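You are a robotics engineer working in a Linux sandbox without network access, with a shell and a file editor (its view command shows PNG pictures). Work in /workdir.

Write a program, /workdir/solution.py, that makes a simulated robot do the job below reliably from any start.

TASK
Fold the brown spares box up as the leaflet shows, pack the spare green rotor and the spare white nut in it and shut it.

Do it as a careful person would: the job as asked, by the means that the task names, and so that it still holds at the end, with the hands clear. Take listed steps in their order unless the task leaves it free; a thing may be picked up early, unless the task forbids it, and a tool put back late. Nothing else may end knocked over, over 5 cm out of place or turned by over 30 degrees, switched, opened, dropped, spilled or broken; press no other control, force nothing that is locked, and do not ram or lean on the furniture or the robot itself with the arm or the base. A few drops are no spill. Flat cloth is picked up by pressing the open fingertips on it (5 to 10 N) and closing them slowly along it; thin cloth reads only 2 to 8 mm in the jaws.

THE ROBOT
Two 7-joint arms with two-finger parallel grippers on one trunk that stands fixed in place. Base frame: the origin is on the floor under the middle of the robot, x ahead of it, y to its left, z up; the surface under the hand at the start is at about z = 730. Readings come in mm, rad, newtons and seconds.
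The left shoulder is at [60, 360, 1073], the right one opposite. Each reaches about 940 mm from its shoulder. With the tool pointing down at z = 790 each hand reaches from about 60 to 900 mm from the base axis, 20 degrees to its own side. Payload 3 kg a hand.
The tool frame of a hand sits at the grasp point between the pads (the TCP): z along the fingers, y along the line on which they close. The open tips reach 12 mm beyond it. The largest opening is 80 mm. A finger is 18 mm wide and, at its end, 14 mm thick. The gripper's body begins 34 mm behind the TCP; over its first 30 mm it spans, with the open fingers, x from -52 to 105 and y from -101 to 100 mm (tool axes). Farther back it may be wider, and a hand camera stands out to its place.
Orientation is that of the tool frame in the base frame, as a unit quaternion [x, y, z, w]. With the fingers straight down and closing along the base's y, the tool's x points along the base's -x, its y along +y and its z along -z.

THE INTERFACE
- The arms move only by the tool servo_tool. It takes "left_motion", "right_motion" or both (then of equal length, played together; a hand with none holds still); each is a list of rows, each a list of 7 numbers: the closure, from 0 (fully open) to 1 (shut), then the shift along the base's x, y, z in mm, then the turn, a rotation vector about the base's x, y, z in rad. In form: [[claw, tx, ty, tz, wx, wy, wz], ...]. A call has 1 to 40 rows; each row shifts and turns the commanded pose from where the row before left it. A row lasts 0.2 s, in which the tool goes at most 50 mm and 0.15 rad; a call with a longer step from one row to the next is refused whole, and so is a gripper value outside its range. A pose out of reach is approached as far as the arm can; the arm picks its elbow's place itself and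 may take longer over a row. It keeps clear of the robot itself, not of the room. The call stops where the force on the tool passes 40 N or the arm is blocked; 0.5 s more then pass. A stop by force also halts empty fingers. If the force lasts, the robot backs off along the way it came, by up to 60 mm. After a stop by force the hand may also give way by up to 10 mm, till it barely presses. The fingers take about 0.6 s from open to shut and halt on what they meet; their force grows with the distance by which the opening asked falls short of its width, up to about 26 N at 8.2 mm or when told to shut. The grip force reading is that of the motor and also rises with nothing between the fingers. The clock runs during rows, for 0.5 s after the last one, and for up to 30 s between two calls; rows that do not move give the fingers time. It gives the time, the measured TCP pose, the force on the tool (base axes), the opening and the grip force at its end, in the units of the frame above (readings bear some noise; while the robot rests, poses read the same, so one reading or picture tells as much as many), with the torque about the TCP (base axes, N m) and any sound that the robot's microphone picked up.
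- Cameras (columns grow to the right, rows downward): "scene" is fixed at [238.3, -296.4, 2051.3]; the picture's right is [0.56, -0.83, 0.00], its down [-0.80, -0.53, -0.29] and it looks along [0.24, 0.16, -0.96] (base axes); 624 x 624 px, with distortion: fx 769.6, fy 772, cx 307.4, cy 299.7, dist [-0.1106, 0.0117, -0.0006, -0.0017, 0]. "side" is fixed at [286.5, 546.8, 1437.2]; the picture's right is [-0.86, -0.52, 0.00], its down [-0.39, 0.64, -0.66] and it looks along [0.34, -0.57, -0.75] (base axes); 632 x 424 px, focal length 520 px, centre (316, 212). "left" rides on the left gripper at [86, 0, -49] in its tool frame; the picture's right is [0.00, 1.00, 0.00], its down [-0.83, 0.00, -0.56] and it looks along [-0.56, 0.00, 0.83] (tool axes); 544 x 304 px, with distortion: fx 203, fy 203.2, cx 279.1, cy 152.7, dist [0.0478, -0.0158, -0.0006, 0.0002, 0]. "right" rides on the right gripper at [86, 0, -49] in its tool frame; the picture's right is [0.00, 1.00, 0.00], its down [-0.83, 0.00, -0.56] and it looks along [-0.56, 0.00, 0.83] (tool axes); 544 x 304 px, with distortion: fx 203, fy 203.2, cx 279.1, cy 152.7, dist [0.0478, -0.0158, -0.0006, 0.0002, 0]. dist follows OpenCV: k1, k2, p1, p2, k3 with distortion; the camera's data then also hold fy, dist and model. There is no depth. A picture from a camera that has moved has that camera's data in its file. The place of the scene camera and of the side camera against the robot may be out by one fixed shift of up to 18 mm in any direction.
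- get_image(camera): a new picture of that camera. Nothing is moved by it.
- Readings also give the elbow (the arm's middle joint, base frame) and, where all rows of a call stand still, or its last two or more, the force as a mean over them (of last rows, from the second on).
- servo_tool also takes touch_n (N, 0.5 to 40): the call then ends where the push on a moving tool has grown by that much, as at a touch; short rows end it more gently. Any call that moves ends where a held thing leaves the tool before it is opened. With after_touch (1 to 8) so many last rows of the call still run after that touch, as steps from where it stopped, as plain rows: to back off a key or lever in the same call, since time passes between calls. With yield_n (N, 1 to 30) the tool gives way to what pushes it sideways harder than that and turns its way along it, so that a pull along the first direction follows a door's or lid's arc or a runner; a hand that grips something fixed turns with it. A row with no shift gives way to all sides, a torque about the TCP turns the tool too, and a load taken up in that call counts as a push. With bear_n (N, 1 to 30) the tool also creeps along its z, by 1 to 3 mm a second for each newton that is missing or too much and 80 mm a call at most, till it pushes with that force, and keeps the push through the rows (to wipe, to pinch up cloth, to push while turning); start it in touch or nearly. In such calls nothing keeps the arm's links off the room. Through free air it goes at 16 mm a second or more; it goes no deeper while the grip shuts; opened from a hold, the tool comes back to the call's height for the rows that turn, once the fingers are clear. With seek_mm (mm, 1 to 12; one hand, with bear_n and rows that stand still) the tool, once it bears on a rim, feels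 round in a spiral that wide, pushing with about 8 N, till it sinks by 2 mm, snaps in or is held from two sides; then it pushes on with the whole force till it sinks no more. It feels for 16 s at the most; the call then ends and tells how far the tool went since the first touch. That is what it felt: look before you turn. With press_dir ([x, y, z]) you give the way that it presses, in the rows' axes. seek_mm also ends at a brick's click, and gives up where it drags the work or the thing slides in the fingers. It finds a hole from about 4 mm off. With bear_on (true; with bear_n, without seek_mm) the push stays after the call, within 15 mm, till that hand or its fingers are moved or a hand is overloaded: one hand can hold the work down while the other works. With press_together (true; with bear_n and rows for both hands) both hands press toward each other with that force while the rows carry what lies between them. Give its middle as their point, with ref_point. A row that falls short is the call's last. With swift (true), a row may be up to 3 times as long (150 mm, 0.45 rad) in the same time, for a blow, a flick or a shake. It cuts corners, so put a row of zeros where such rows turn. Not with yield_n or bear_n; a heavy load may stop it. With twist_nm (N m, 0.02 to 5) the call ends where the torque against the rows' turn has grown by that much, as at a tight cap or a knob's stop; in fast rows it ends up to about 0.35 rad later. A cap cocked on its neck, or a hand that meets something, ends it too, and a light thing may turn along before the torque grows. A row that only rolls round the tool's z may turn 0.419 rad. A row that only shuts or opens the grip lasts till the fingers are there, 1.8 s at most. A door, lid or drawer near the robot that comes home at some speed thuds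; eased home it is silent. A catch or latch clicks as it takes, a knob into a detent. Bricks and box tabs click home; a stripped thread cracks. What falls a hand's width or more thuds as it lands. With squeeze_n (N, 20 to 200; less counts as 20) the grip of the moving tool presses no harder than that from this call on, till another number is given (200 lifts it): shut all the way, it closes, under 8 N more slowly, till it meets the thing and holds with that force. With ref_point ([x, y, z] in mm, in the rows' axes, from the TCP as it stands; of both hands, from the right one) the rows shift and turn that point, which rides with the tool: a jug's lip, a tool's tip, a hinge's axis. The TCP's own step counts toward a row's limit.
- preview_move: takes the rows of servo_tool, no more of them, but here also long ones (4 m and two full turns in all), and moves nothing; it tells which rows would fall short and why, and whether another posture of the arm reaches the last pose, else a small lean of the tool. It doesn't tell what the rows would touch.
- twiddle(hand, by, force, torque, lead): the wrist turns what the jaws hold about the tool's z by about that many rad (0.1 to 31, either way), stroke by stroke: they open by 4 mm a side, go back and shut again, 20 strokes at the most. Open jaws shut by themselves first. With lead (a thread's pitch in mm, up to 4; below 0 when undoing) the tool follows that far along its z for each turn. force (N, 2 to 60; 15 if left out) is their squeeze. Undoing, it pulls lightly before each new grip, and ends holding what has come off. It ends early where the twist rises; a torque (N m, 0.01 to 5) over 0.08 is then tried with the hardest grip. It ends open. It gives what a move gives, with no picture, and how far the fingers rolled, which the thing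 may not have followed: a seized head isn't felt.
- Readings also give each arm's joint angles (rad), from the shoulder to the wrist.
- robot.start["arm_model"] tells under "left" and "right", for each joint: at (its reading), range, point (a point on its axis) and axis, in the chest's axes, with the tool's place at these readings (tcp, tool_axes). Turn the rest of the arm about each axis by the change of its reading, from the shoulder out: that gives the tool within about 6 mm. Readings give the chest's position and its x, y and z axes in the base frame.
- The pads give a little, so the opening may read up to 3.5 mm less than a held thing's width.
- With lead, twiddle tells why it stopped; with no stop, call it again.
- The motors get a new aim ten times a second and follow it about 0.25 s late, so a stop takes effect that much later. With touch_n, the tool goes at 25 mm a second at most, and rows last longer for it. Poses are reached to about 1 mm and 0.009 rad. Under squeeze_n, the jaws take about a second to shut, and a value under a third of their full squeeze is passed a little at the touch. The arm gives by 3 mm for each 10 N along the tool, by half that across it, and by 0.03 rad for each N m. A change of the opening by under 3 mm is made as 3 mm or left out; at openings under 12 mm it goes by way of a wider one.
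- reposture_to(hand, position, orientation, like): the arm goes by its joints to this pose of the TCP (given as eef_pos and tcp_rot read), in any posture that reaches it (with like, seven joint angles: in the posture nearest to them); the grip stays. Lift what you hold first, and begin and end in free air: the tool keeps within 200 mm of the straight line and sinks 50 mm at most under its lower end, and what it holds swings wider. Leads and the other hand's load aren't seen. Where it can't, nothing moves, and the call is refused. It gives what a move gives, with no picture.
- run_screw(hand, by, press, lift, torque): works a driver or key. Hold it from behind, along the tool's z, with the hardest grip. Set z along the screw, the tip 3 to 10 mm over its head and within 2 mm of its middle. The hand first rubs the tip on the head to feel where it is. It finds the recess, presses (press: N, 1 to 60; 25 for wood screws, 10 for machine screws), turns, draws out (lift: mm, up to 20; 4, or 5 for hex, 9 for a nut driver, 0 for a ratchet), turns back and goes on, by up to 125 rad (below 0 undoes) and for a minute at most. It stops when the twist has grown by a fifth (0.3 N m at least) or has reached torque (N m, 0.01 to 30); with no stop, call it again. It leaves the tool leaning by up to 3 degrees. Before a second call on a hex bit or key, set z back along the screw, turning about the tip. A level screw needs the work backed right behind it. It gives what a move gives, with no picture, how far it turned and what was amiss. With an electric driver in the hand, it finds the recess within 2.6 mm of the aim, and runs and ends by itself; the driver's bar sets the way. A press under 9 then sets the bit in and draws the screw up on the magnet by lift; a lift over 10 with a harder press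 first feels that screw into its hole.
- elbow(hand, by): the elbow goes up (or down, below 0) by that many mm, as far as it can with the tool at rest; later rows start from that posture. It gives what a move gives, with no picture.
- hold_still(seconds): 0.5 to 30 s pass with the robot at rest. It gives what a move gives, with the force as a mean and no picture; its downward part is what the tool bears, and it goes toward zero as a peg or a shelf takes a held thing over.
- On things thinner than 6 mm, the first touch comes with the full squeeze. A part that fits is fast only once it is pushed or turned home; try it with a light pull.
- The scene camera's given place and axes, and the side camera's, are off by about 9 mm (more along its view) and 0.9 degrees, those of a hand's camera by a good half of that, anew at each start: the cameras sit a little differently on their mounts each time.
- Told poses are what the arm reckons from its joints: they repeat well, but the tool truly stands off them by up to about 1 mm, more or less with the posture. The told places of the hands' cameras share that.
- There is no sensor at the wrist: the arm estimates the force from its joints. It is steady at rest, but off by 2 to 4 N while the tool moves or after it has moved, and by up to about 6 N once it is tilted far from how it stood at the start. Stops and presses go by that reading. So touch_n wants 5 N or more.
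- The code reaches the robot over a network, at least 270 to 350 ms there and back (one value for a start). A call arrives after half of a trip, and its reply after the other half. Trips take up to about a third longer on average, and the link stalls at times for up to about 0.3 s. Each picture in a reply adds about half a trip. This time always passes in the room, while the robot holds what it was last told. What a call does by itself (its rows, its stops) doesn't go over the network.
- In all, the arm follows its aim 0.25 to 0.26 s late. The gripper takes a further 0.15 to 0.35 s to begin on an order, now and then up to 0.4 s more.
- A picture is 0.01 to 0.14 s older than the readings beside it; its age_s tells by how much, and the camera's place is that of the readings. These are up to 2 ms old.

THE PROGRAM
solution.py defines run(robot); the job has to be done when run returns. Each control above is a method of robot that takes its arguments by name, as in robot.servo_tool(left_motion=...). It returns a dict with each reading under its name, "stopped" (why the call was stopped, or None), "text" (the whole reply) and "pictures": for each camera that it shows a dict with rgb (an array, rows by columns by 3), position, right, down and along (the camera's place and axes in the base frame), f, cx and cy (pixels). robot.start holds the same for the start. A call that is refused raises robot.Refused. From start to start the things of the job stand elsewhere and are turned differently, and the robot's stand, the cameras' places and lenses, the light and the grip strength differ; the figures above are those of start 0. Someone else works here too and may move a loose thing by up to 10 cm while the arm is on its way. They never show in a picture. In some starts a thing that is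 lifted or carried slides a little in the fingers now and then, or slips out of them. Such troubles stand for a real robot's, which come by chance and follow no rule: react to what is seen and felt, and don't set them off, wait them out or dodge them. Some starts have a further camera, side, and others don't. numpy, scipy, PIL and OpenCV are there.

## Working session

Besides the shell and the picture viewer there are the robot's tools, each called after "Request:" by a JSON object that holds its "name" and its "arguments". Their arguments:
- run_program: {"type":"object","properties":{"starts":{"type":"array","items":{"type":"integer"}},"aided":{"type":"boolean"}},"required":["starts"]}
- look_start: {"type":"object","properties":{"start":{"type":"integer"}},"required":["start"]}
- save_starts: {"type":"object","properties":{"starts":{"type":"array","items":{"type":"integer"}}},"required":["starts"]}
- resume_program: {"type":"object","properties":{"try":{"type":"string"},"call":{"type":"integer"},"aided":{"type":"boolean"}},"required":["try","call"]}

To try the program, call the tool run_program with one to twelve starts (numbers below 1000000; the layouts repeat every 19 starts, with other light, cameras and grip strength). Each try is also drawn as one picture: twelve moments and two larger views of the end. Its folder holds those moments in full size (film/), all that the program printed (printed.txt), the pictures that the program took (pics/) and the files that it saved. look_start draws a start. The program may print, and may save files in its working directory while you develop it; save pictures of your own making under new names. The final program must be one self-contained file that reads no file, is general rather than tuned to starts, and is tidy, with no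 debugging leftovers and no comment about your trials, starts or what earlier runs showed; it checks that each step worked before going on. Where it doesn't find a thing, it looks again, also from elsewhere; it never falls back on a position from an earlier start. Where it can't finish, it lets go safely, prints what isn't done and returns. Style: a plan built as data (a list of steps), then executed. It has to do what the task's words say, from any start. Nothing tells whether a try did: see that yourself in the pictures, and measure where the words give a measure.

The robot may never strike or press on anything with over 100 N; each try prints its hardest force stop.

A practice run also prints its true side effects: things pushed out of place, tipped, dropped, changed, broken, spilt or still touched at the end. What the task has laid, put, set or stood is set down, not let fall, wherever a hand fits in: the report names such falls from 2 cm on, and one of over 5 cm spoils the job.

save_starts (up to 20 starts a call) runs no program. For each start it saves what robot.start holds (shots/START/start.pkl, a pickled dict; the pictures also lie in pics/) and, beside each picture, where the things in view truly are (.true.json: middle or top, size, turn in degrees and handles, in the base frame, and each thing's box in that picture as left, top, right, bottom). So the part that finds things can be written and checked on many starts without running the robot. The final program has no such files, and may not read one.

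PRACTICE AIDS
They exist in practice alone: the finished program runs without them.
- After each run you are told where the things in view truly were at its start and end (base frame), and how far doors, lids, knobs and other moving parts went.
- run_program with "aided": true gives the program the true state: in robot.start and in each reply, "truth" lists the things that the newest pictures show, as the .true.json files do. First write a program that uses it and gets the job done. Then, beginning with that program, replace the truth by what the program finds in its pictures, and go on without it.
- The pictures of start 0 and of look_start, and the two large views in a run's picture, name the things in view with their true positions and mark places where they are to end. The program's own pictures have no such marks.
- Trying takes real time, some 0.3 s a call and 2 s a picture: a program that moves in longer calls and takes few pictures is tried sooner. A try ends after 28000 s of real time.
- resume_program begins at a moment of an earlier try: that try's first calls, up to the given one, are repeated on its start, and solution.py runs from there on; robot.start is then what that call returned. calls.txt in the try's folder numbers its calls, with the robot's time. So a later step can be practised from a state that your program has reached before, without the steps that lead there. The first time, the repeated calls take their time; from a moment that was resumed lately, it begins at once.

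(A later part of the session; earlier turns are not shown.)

```bash
cd /workdir; ls; cat lib.py; cat solution.py; cat my/L
```

```text
__pycache__
lib.py
my
pics
runs
shots
solution.py
start0
import numpy as np, pickle, cv2, json
from scipy.spatial.transform import Rotation as Ro, Slerp
from PIL import Image
np.set_printoptions(precision=1,suppress=True,linewidth=200)
rad=np.radians
def sind(a): return np.sin(np.radians(a))
def cosd(a): return np.cos(np.radians(a))
def unit(v):
    v=np.array(v,float); return v/np.linalg.norm(v)
def frame(z,y=None,x=None):
    z=unit(z)
    if y is not None:
        y=np.array(y,float); y=unit(y-z*(y@z)); return Ro.from_matrix(np.c_[np.cross(y,z),y,z])
    x=np.array(x,float); x=unit(x-z*(x@z)); return Ro.from_matrix(np.c_[x,np.cross(z,x),z])
def project(pic,P):
    P=np.atleast_2d(P)-pic['position']
    z=P@pic['along']; x=P@pic['right']/z; y=P@pic['down']/z
    d=pic.get('dist')
    if d is not None:
        k1,k2,p1,p2,k3=d; r2=x*x+y*y; k=1+k1*r2+k2*r2*r2+k3*r2**3
        x,y=x*k+2*p1*x*y+p2*(r2+2*x*x), y*k+p1*(r2+2*y*y)+2*p2*x*y
    return np.c_[pic['cx']+pic['f']*x,pic['cy']+pic.get('fy',pic['f'])*y]
HANDS=('left','right')
SHORT={'left side':'LS','right side':'RS','left front ear':'LF','right front ear':'RF','left back ear':'LB','right back ear':'RB','front wall':'FW','wall top':'WT','inner wall':'IW','back wall':'BW','lid':'LID','left lid wing':'LW','right lid wing':'RW','lid flap':'FL'}
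class Stop(Exception): pass
def log(*a):
    with open('log.txt','a') as f: print(*a,file=f)
class Rig:
    def __init__(s,robot):
        s.robot=robot; s.r=robot.start; s.truth={}; s.n=0; s.fresh={}; s.strict=True
        s.cmd={h:s.meas(h) for h in HANDS}
        s.g={h:float(np.clip(round(1-s.r[h+'_gripper_width']/80,2),0,1)) for h in HANDS}
        s.take(s.r); s.c=np.zeros(3); s.Rb=Ro.identity()
    def take(s,r):
        s.fresh={}
        for t in r.get('truth') or []:
            n=t['name'].replace('brown spares box ',''); n=SHORT.get(n,n); s.truth[n]=t; s.fresh[n]=t
    def boxtruth(s,z0=730.):
        b=s.truth['brown spares box']; s.c=np.array([*b['centre'][:2],z0]); s.Rb=Ro.from_euler('z',b['yaw'],degrees=True)
    def meas(s,h): return np.array(s.r[h+'_eef_pos'],float), Ro.from_quat(s.r[h+'_tcp_rot'])
    def W(s,p,R=None):
        q=s.c+s.Rb.apply(np.array(p,float))
        return q if R is None else (q,s.Rb*R)
    def B(s,p): return s.Rb.inv().apply(np.array(p,float)-s.c)
    def pic(s,cam,name=None):
        r=s.robot.get_image(camera=cam); s.take(r)
        p=r['pictures'][cam]
        if name: pickle.dump(p,open(name+'.pkl','wb')); Image.fromarray(p['rgb']).save(name+'.png')
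        return p
    def angles(s):
        b=s.fresh.get('brown spares box')
        return ' '.join(f"{n}={s.fresh[n]['now']:.0f}" for n in SHORT.values() if n in s.fresh and abs(s.fresh[n]['now'])>=0.5)+(f" box={np.round(s.B(b['centre'])).astype(int)} y{b['yaw']:.0f} t{b['tilt']}" if b else '')
    def state(s,hs=HANDS):
        o=''
        for h in hs:
            m=s.meas(h); o+=f" {h[0].upper()} {s.B(m[0])} e{s.Rb.inv().apply(m[0]-s.cmd[h][0])} F{s.Rb.inv().apply(s.r[h+'_force'])} T{np.round(s.Rb.inv().apply(s.r[h+'_ft_torque'])*100).astype(int)} w{s.r[h+'_gripper_width']} f{s.r[h+'_finger_force']:.0f}"
        return o
    def play(s,paths,step=40,turn=0.12,tag='',quiet=False,**kw):
        """paths: hand -> list of (pos,R,g) in the base frame; equal length"""
        n=len(next(iter(paths.values()))); rows={h:[] for h in paths}; cur={h:s.cmd[h] for h in paths}; ends={h:[] for h in paths}
        for i in range(n):
            k=1
            for h in paths:
                p,R,g=paths[h][i]; d=p-cur[h][0]; w=(R*cur[h][1].inv()).as_rotvec()
                k=max(k,int(np.ceil(np.linalg.norm(d)/step-1e-6)),int(np.ceil(np.linalg.norm(w)/turn-1e-6)))
            for h in paths:
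                p,R,g=paths[h][i]; d=p-cur[h][0]; w=(R*cur[h][1].inv()).as_rotvec()
                if g is not None: s.g[h]=g
                for j in range(k):
                    rows[h].append([float(s.g[h]),*map(float,d/k),*map(float,w/k)]); ends[h].append((cur[h][0]+d*(j+1)/k,Ro.from_rotvec(w*(j+1)/k)*cur[h][1]))
                cur[h]=(p,R)
        N=len(next(iter(rows.values())))
        for a in range(0,N,40):
            r=s.robot.servo_tool(**{h+'_motion':rows[h][a:a+40] for h in paths},**kw); s.r=r; s.take(r); s.n+=1
            for h in paths: s.cmd[h]=ends[h][min(N,a+40)-1]
            with open('data.pkl','ab') as f: pickle.dump(({k:v for k,v in r.items() if k not in('pictures','text')},{h:(s.cmd[h][0],s.cmd[h][1].as_quat()) for h in HANDS},tag),f)
            extra=[l for l in r['text'].split('\n') if not l.startswith(('t:','left_','right_','chest ','left joints allow','stops so far','right joints allow'))]
            if not quiet or extra or r['stopped']: log(f"[{r['t']:.0f}] {tag}",s.state(list(paths)),*[x[:110] for x in extra],'|',s.angles())
            bad=False
            if 'out of reach' in r['text'] and s.strict: raise Stop(r['text'][-400:])
            for h in paths:
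                m=s.meas(h)
                if r['stopped'] or 'bear_n' in kw or np.linalg.norm(m[0]-s.cmd[h][0])>12 or (m[1]*s.cmd[h][1].inv()).magnitude()>0.1: s.cmd[h]=m; bad=True
            if bad and 'bear_n' not in kw: break
        return r
    def go(s,h,*pts,**kw):
        """pts in box frame: (p,R,g)"""
        return s.play({h:[(*s.W(p,R),g) for p,R,g in pts]},**kw)
    def go2(s,L,Rr,**kw):
        return s.play({'left':[(*s.W(p,R),g) for p,R,g in L],'right':[(*s.W(p,R),g) for p,R,g in Rr]},**kw)
    def here(s,h): return s.B(s.cmd[h][0]), s.Rb.inv()*s.cmd[h][1]
    def rel(s,h,d,g=None,**kw):
        p,R=s.here(h); return s.go(h,(p+np.array(d,float),R,g),**kw)
import sys; sys.path.insert(0,'/workdir')
from lib import *
def run(robot):
    G=Rig(robot); G.boxtruth()
    D=[0,0,-1]
    RL=frame(D,x=[-1,0,0])
    q=dict(quiet=True)
    G.go('left',([-165,200,250],RL,1),**q)
    G.pic('scene')
    R=frame(D,y=[-1,0,0])
    G.go('left',([-168,30,150],R,1),([-168,30,25],R,1),**q)
    RR=frame([-sind(10),sind(35),-cosd(35)],x=[0,-1,0])
    G.go('right',([0,-200,150],RR,1),([40,15,100],RR,1),([40,15,25],RR,1),**q)
    G.go('right',([40,15,17],RR,1),([37,15,5],RR,1),step=4)
    def P(u,z,v=30): return ([u-14,v,z+11.7],R,1)
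    for z0,dl in [(0.3,7),(0,8),(0.6,6),(0,7)]:
        G.boxtruth()
        G.go('left',P(-151,8),P(-151,z0),step=4)
        r=G.go('left',P(-145+dl,z0),step=2)
        if r['stopped']: continue
        G.go('left',*[P(-96.5-(48.5-dl)*cosd(a),z0+(48.5-dl)*sind(a)+min(a/5,2.5)) for a in (5,10,15,20,25,30,35,40)],step=8)
        G.go('left',P(-152,24),P(-152,1),step=5)
        if G.truth['LS']['now']>3: break
    else: return
    G.boxtruth(); dl=4
    G.go('left',*[P(-96.5-np.sqrt(48.5**2-(z+8)**2)+dl,z) for z in (1,4,8,12,16,20)],step=5)
    for u in [-125,-112,-145,-98,-135,-90,-130,-80,-120,-70,-115,-60,-110]:
        G.go('left',P(u,20),step=6,tag=f'u{u}')
    robot.hold_still(seconds=10)
    G.rel('left',[0,0,0])
    G.pic('scene');G.pic('side');G.pic('left');G.pic('right')
#!/bin/bash
d=$(ls -d /workdir/runs/* | tail -${N:-1} | head -1); echo $d; cut -c1-${C:-220} $d/log.txt | tail -${1:-200}
```

View /workdir/start0/pics/000_scene.png

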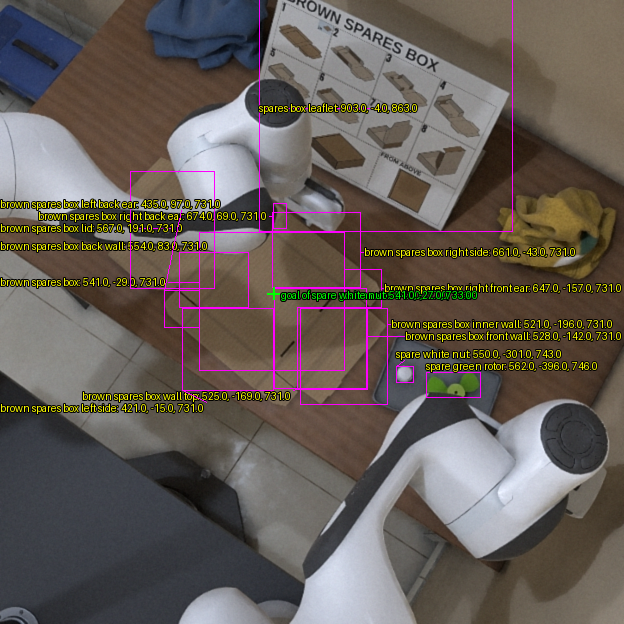

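```bash
cd /workdir; ls my runs runs/* | head -120; my/L 60; cat shots/0/pics/000_scene.true.json | head -c 5000
```

```text
my:
L
a.png
b.png
leaf0.png
leaf1.png
leaf2.png
leaf3.png
leaf4.png
leaf5.png
leaf6.png
leaf7.png
leaf8.png
leafs.png
ortho.py
scenes0.png
scenes1.png
scenes2.png
tab.py

runs:
002_start0
003_start0
004_start0
005_start0
006_start0
007_start0
008_start0
009_start0
010_start0
011_start0
012_start0
013_start0
014_start0
015_start0
016_start0

runs/002_start0:
calls.txt
film
film.png
leaf0.png
leaf1.png
leaf2.png
leaf3.png
leaf4.png
leaf5.png
leaf6.png
leaf7.png
leaf8.png
pics
printed.txt
solution.py

runs/003_start0:
calls.txt
film
film.png
grip0.pkl
grip0.png
grip1.pkl
grip1.png
grip2.pkl
grip2.png
grip3.pkl
grip3.png
grip4.pkl
grip4.png
pics
printed.txt
solution.py
top0.pkl
top0.png
top1.pkl
top1.png
top2.pkl
top2.png
top3.pkl
top3.png
top4.pkl
top4.png
top5.pkl
top5.png
top6.pkl
top6.png
top7.pkl
top7.png
top8.pkl
top8.png

runs/004_start0:
calls.txt
film
film.png
pics
printed.txt
solution.py

runs/005_start0:
calls.txt
film
film.png
pics
printed.txt
solution.py

runs/006_start0:
calls.txt
film
film.png
log.txt
pics
printed.txt
solution.py

runs/007_start0:
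calls.txt
film
film.png
log.txt
/workdir/runs/016_start0
[17]   R [39.5 15.6 17.7] e[ 2.5  0.6 12.7] F[-5.2 -2.3 25.6] T[-30   4 -10] w0.0 f17 |  box=[0 0 1] y-7 t0
[19]   L [-165.1   29.6   13.4] e[-0.1 -0.4  1.4] F[ 0.3 -0.8  0. ] T[17  7  8] w0.0 f20 |  box=[0 0 1] y-7 t0
[21]   L [-156.3   29.4   13.6] e[-4.3 -0.6  1.6] F[-12.1  -0.3   2. ] T[24  5 -8] w0.0 f20 |  box=[1 0 1] y-7 t0
[24]   L [-146.2   29.9   41.8] e[-3.9 -0.1  0.6] F[-13.2   1.2   0.6] T[24 -6 -4] w0.0 f20 | LS=37 box=[2 0 1] y-7 t0
[26]   L [-165.8   30.2   13.4] e[0.2 0.2 0.7] F[-0.7  0.   0.7] T[14  0  9] w0.0 f20 | LS=14 box=[2 0 1] y-7 t0
[29]   L [-148.5   29.1   31.5] e[-2.4 -0.9 -0.2] F[-8.8 -2.5 -1.3] T[ 29 -19   8] w0.0 f20 | LS=37 box=[0 0 1] y-7 t0
[30] u-125  L [-144.2   29.4   33.8] e[-5.2 -0.6  2.1] F[-17.7  -1.5   8.2] T[ 23 -12   7] w0.0 f21 | LS=40 box=[0 0 1] y-7 t0
[31] u-112  L [-143.1   29.3   33.5] e[-17.1  -0.7   1.8] F[-4.2 -0.7  0.3] T[ 8 -1  4] w0.0 f20 stopped in row 2 (right hand): the force on the tool passed its limit at 40 N (the readings are from after the | LS=26 RS=1
[33] u-145  L [-158.2   30.2   32.5] e[0.8 0.2 0.8] F[-0.5 -1.9 -0.7] T[37  7 -1] w0.0 f20 | LS=18 RS=1 box=[10  0  1] y-7 t0
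[35] u-98  L [-111.6   30.1   32.3] e[0.4 0.1 0.6] F[-1.5 -2.2  0.4] T[ 33 -21   5] w0.0 f21 | LS=18 RS=1 box=[10  0  1] y-7 t0
[37] u-135  L [-148.   30.   33.] e[ 1.  -0.   1.3] F[-0.8 -1.7 -0.2] T[39 -4  9] w0.0 f20 | LS=18 RS=1 box=[10  0  1] y-7 t0
[40] u-90  L [-103.3   30.    32.1] e[0.7 0.  0.4] F[-0.3 -0.2 -1.7] T[ 2 -2  2] w0.0 f20 | LS=18 RS=1 box=[10  0  1] y-7 t0
[42] u-130  L [-143.1   29.8   32.7] e[ 0.9 -0.2  1. ] F[-0.4 -0.8 -0.8] T[29  4 -9] w0.0 f20 | LS=18 RS=1 box=[10  0  1] y-7 t0
[44] u-80  L [-93.5  29.2  32.2] e[ 0.5 -0.8  0.5] F[-1.8 -2.3  1.2] T[12 -4 -4] w0.0 f20 | LS=18 RS=1 box=[10  0  1] y-7 t0
[47] u-120  L [-133.7   28.9   32.4] e[ 0.3 -1.1  0.7] F[-0.9 -1.1  0.1] T[26  0 -3] w0.0 f20 | LS=18 RS=1 box=[10  0  1] y-7 t0
[49] u-70  L [-83.1  29.6  32.3] e[ 0.9 -0.4  0.6] F[-0.8 -0.7  0.1] T[  3 -10   5] w0.0 f21 | LS=18 RS=1 box=[10  0  1] y-7 t0
[52] u-115  L [-128.7   29.9   32.5] e[ 0.3 -0.1  0.8] F[-0.8 -0.4  0.1] T[21 -6  5] w0.0 f21 | LS=18 RS=1 box=[10  0  1] y-7 t0
[54] u-60  L [-73.3  29.6  31.9] e[ 0.7 -0.4  0.2] F[-1.9  0.5  0.2] T[-16 -12  -4] w0.0 f21 | LS=18 RS=1 box=[10  0  1] y-7 t0
[57] u-110  L [-123.6   29.6   32.6] e[ 0.4 -0.4  0.9] F[-1.2 -2.5  0.5] T[49 -2 -7] w0.0 f20 | LS=18 RS=1 box=[10  0  1] y-7 t0
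[69]   L [-123.5   29.6   32.5] e[ 0.5 -0.4  0.8] F[-1.1 -2.6  0.6] T[50 -3 -6] w0.0 f20 | LS=18 RS=1 box=[10  0  1] y-7 t0
{"time_s": 0.0, "things": [{"name": "brown spares box", "centre": [541.0, -29.0, 731.0], "size": [193.0, 178.0, 3.0], "yaw": -7.0, "tilt": 0, "foot_top_z": [730.0, 733.0], "box": [199, 232, 344, 370]}, {"name": "spare green rotor", "centre": [562.0, -396.0, 746.0], "size": [86.0, 94.0, 24.0], "yaw": -139.0, "tilt": 0, "foot_top_z": [734.0, 758.0], "box": [426, 372, 480, 397]}, {"name": "brown spares box inside", "top": [541.0, -27.0, 733.0], "size": [166.0, 141.0], "yaw": -7.0}, {"name": "spare white nut", "centre": [550.0, -301.0, 743.0], "size": [28.0, 28.0, 18.0], "yaw": -169.0, "tilt": 0, "foot_top_z": [734.0, 752.0], "box": [396, 366, 413, 382]}, {"name": "brown spares box right side", "centre": [661.0, -43.0, 731.0], "moves": "turns", "axis": [-0.12, -0.99, 0.0], "pivot": [637.0, -40.0, 731.0], "now": 0.0, "shut_open": [90.0, 0.0], "box": [272, 212, 360, 287]}, {"name": "brown spares box right back ear", "centre": [674.0, 69.0, 731.0], "handles": [[672.0, 89.0, 731.0]], "moves": "turns", "axis": [0.99, -0.12, 0.0], "pivot": [672.0, 42.0, 731.0], "now": 0.0, "shut_open": [90.0, 0.0], "box": [273, 203, 286, 228]}, {"name": "brown spares box back wall", "centre": [554.0, 83.0, 731.0], "moves": "turns", "axis": [0.99, -0.12, 0.0], "pivot": [552.0, 59.0, 731.0], "now": -0.0, "shut_open": [90.0, 0.0], "box": [179, 252, 248, 307]}, {"name": "brown spares box right front ear", "centre": [647.0, -157.0, 731.0], "handles": [[640.0, -180.0, 731.0]], "moves": "turns", "axis": [-0.99, 0.12, 0.0], "pivot": [651.0, -128.0, 731.0], "now": -0.0, "shut_open": [90.0, 0.0], "box": [344, 269, 381, 307]}, {"name": "brown spares box front wall", "centre": [528.0, -142.0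, 731.0], "moves": "turns", "axis": [-0.99, 0.12, 0.0], "pivot": [531.0, -118.0, 731.0], "now": -0.0, "shut_open": [90.0, 0.0], "box": [274, 288, 366, 388]}, {"name": "brown spares box wall top", "centre": [525.0, -169.0, 731.0], "moves": "turns", "axis": [-0.99, 0.12, 0.0], "pivot": [525.0, -165.0, 731.0], "now": -0.0, "shut_open": [90.0, 0.0], "box": [297, 307, 367, 389]}, {"name": "brown spares box left side", "centre": [421.0, -15.0, 731.0], "moves": "turns", "axis": [0.12, 0.99, 0.0], "pivot": [445.0, -18.0, 731.0], "now": 0.0, "shut_open": [90.0, 0.0], "box": [182, 308, 273, 390]}, {"name": "brown spares box right lid wing", "centre": [677.0, 181.0, 731.0], "handles": [[692.0, 190.0, 731.0]], "moves": "turns", "axis": [-0.12, -0.99, 0.0], "pivot": [658.0, 180.0, 731.0], "now": 0.0, "shut_open": [90.0, 0.0]}, {"name": "spares box leaflet", "centre": [903.0, -4.0, 863.0], "size": [420.0, 193.0, 265.0], "yaw": -87.0, "tilt": 0, "foot_top_z": [730.0, 995.0], "box": [259, -18, 512, 231]}, {"name": "brown spares box lid", "centre": [567.0, 191.0, 731.0], "moves": "turns", "axis": [0.99, -0.12, 0.0], "pivot": [557.0, 107.0, 731.0], "now": 0.0, "shut_open": [90.0, 0.0], "box": [130, 171, 214, 288]}, {"name": "brown spares box inner wall", "centre": [521.0, -196.0, 731.0], "handles": [[520.0, -211.0, 731.0]], "moves": "turns", "axis": [-0.99, 0.12, 0.0], "pivot": [524.0, -172.0, 731.0], "now": 0.0, "shut_open": [90.0, 0.0], "box": [300, 308, 387, 404]}, {"name": "brown spares box left back ear", "centre": [435.0, 97.0, 731.0], "handles": [[447.0, 116.0, 731.0]], "moves": "turns", "axis": [0.99, -0.12, 0.0], "pivot": [431.0, 70.0, 731.0], "now": 0.0, "shut_open": [90.0, 0.0], "box": [164, 290, 199, 327]}]}
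```

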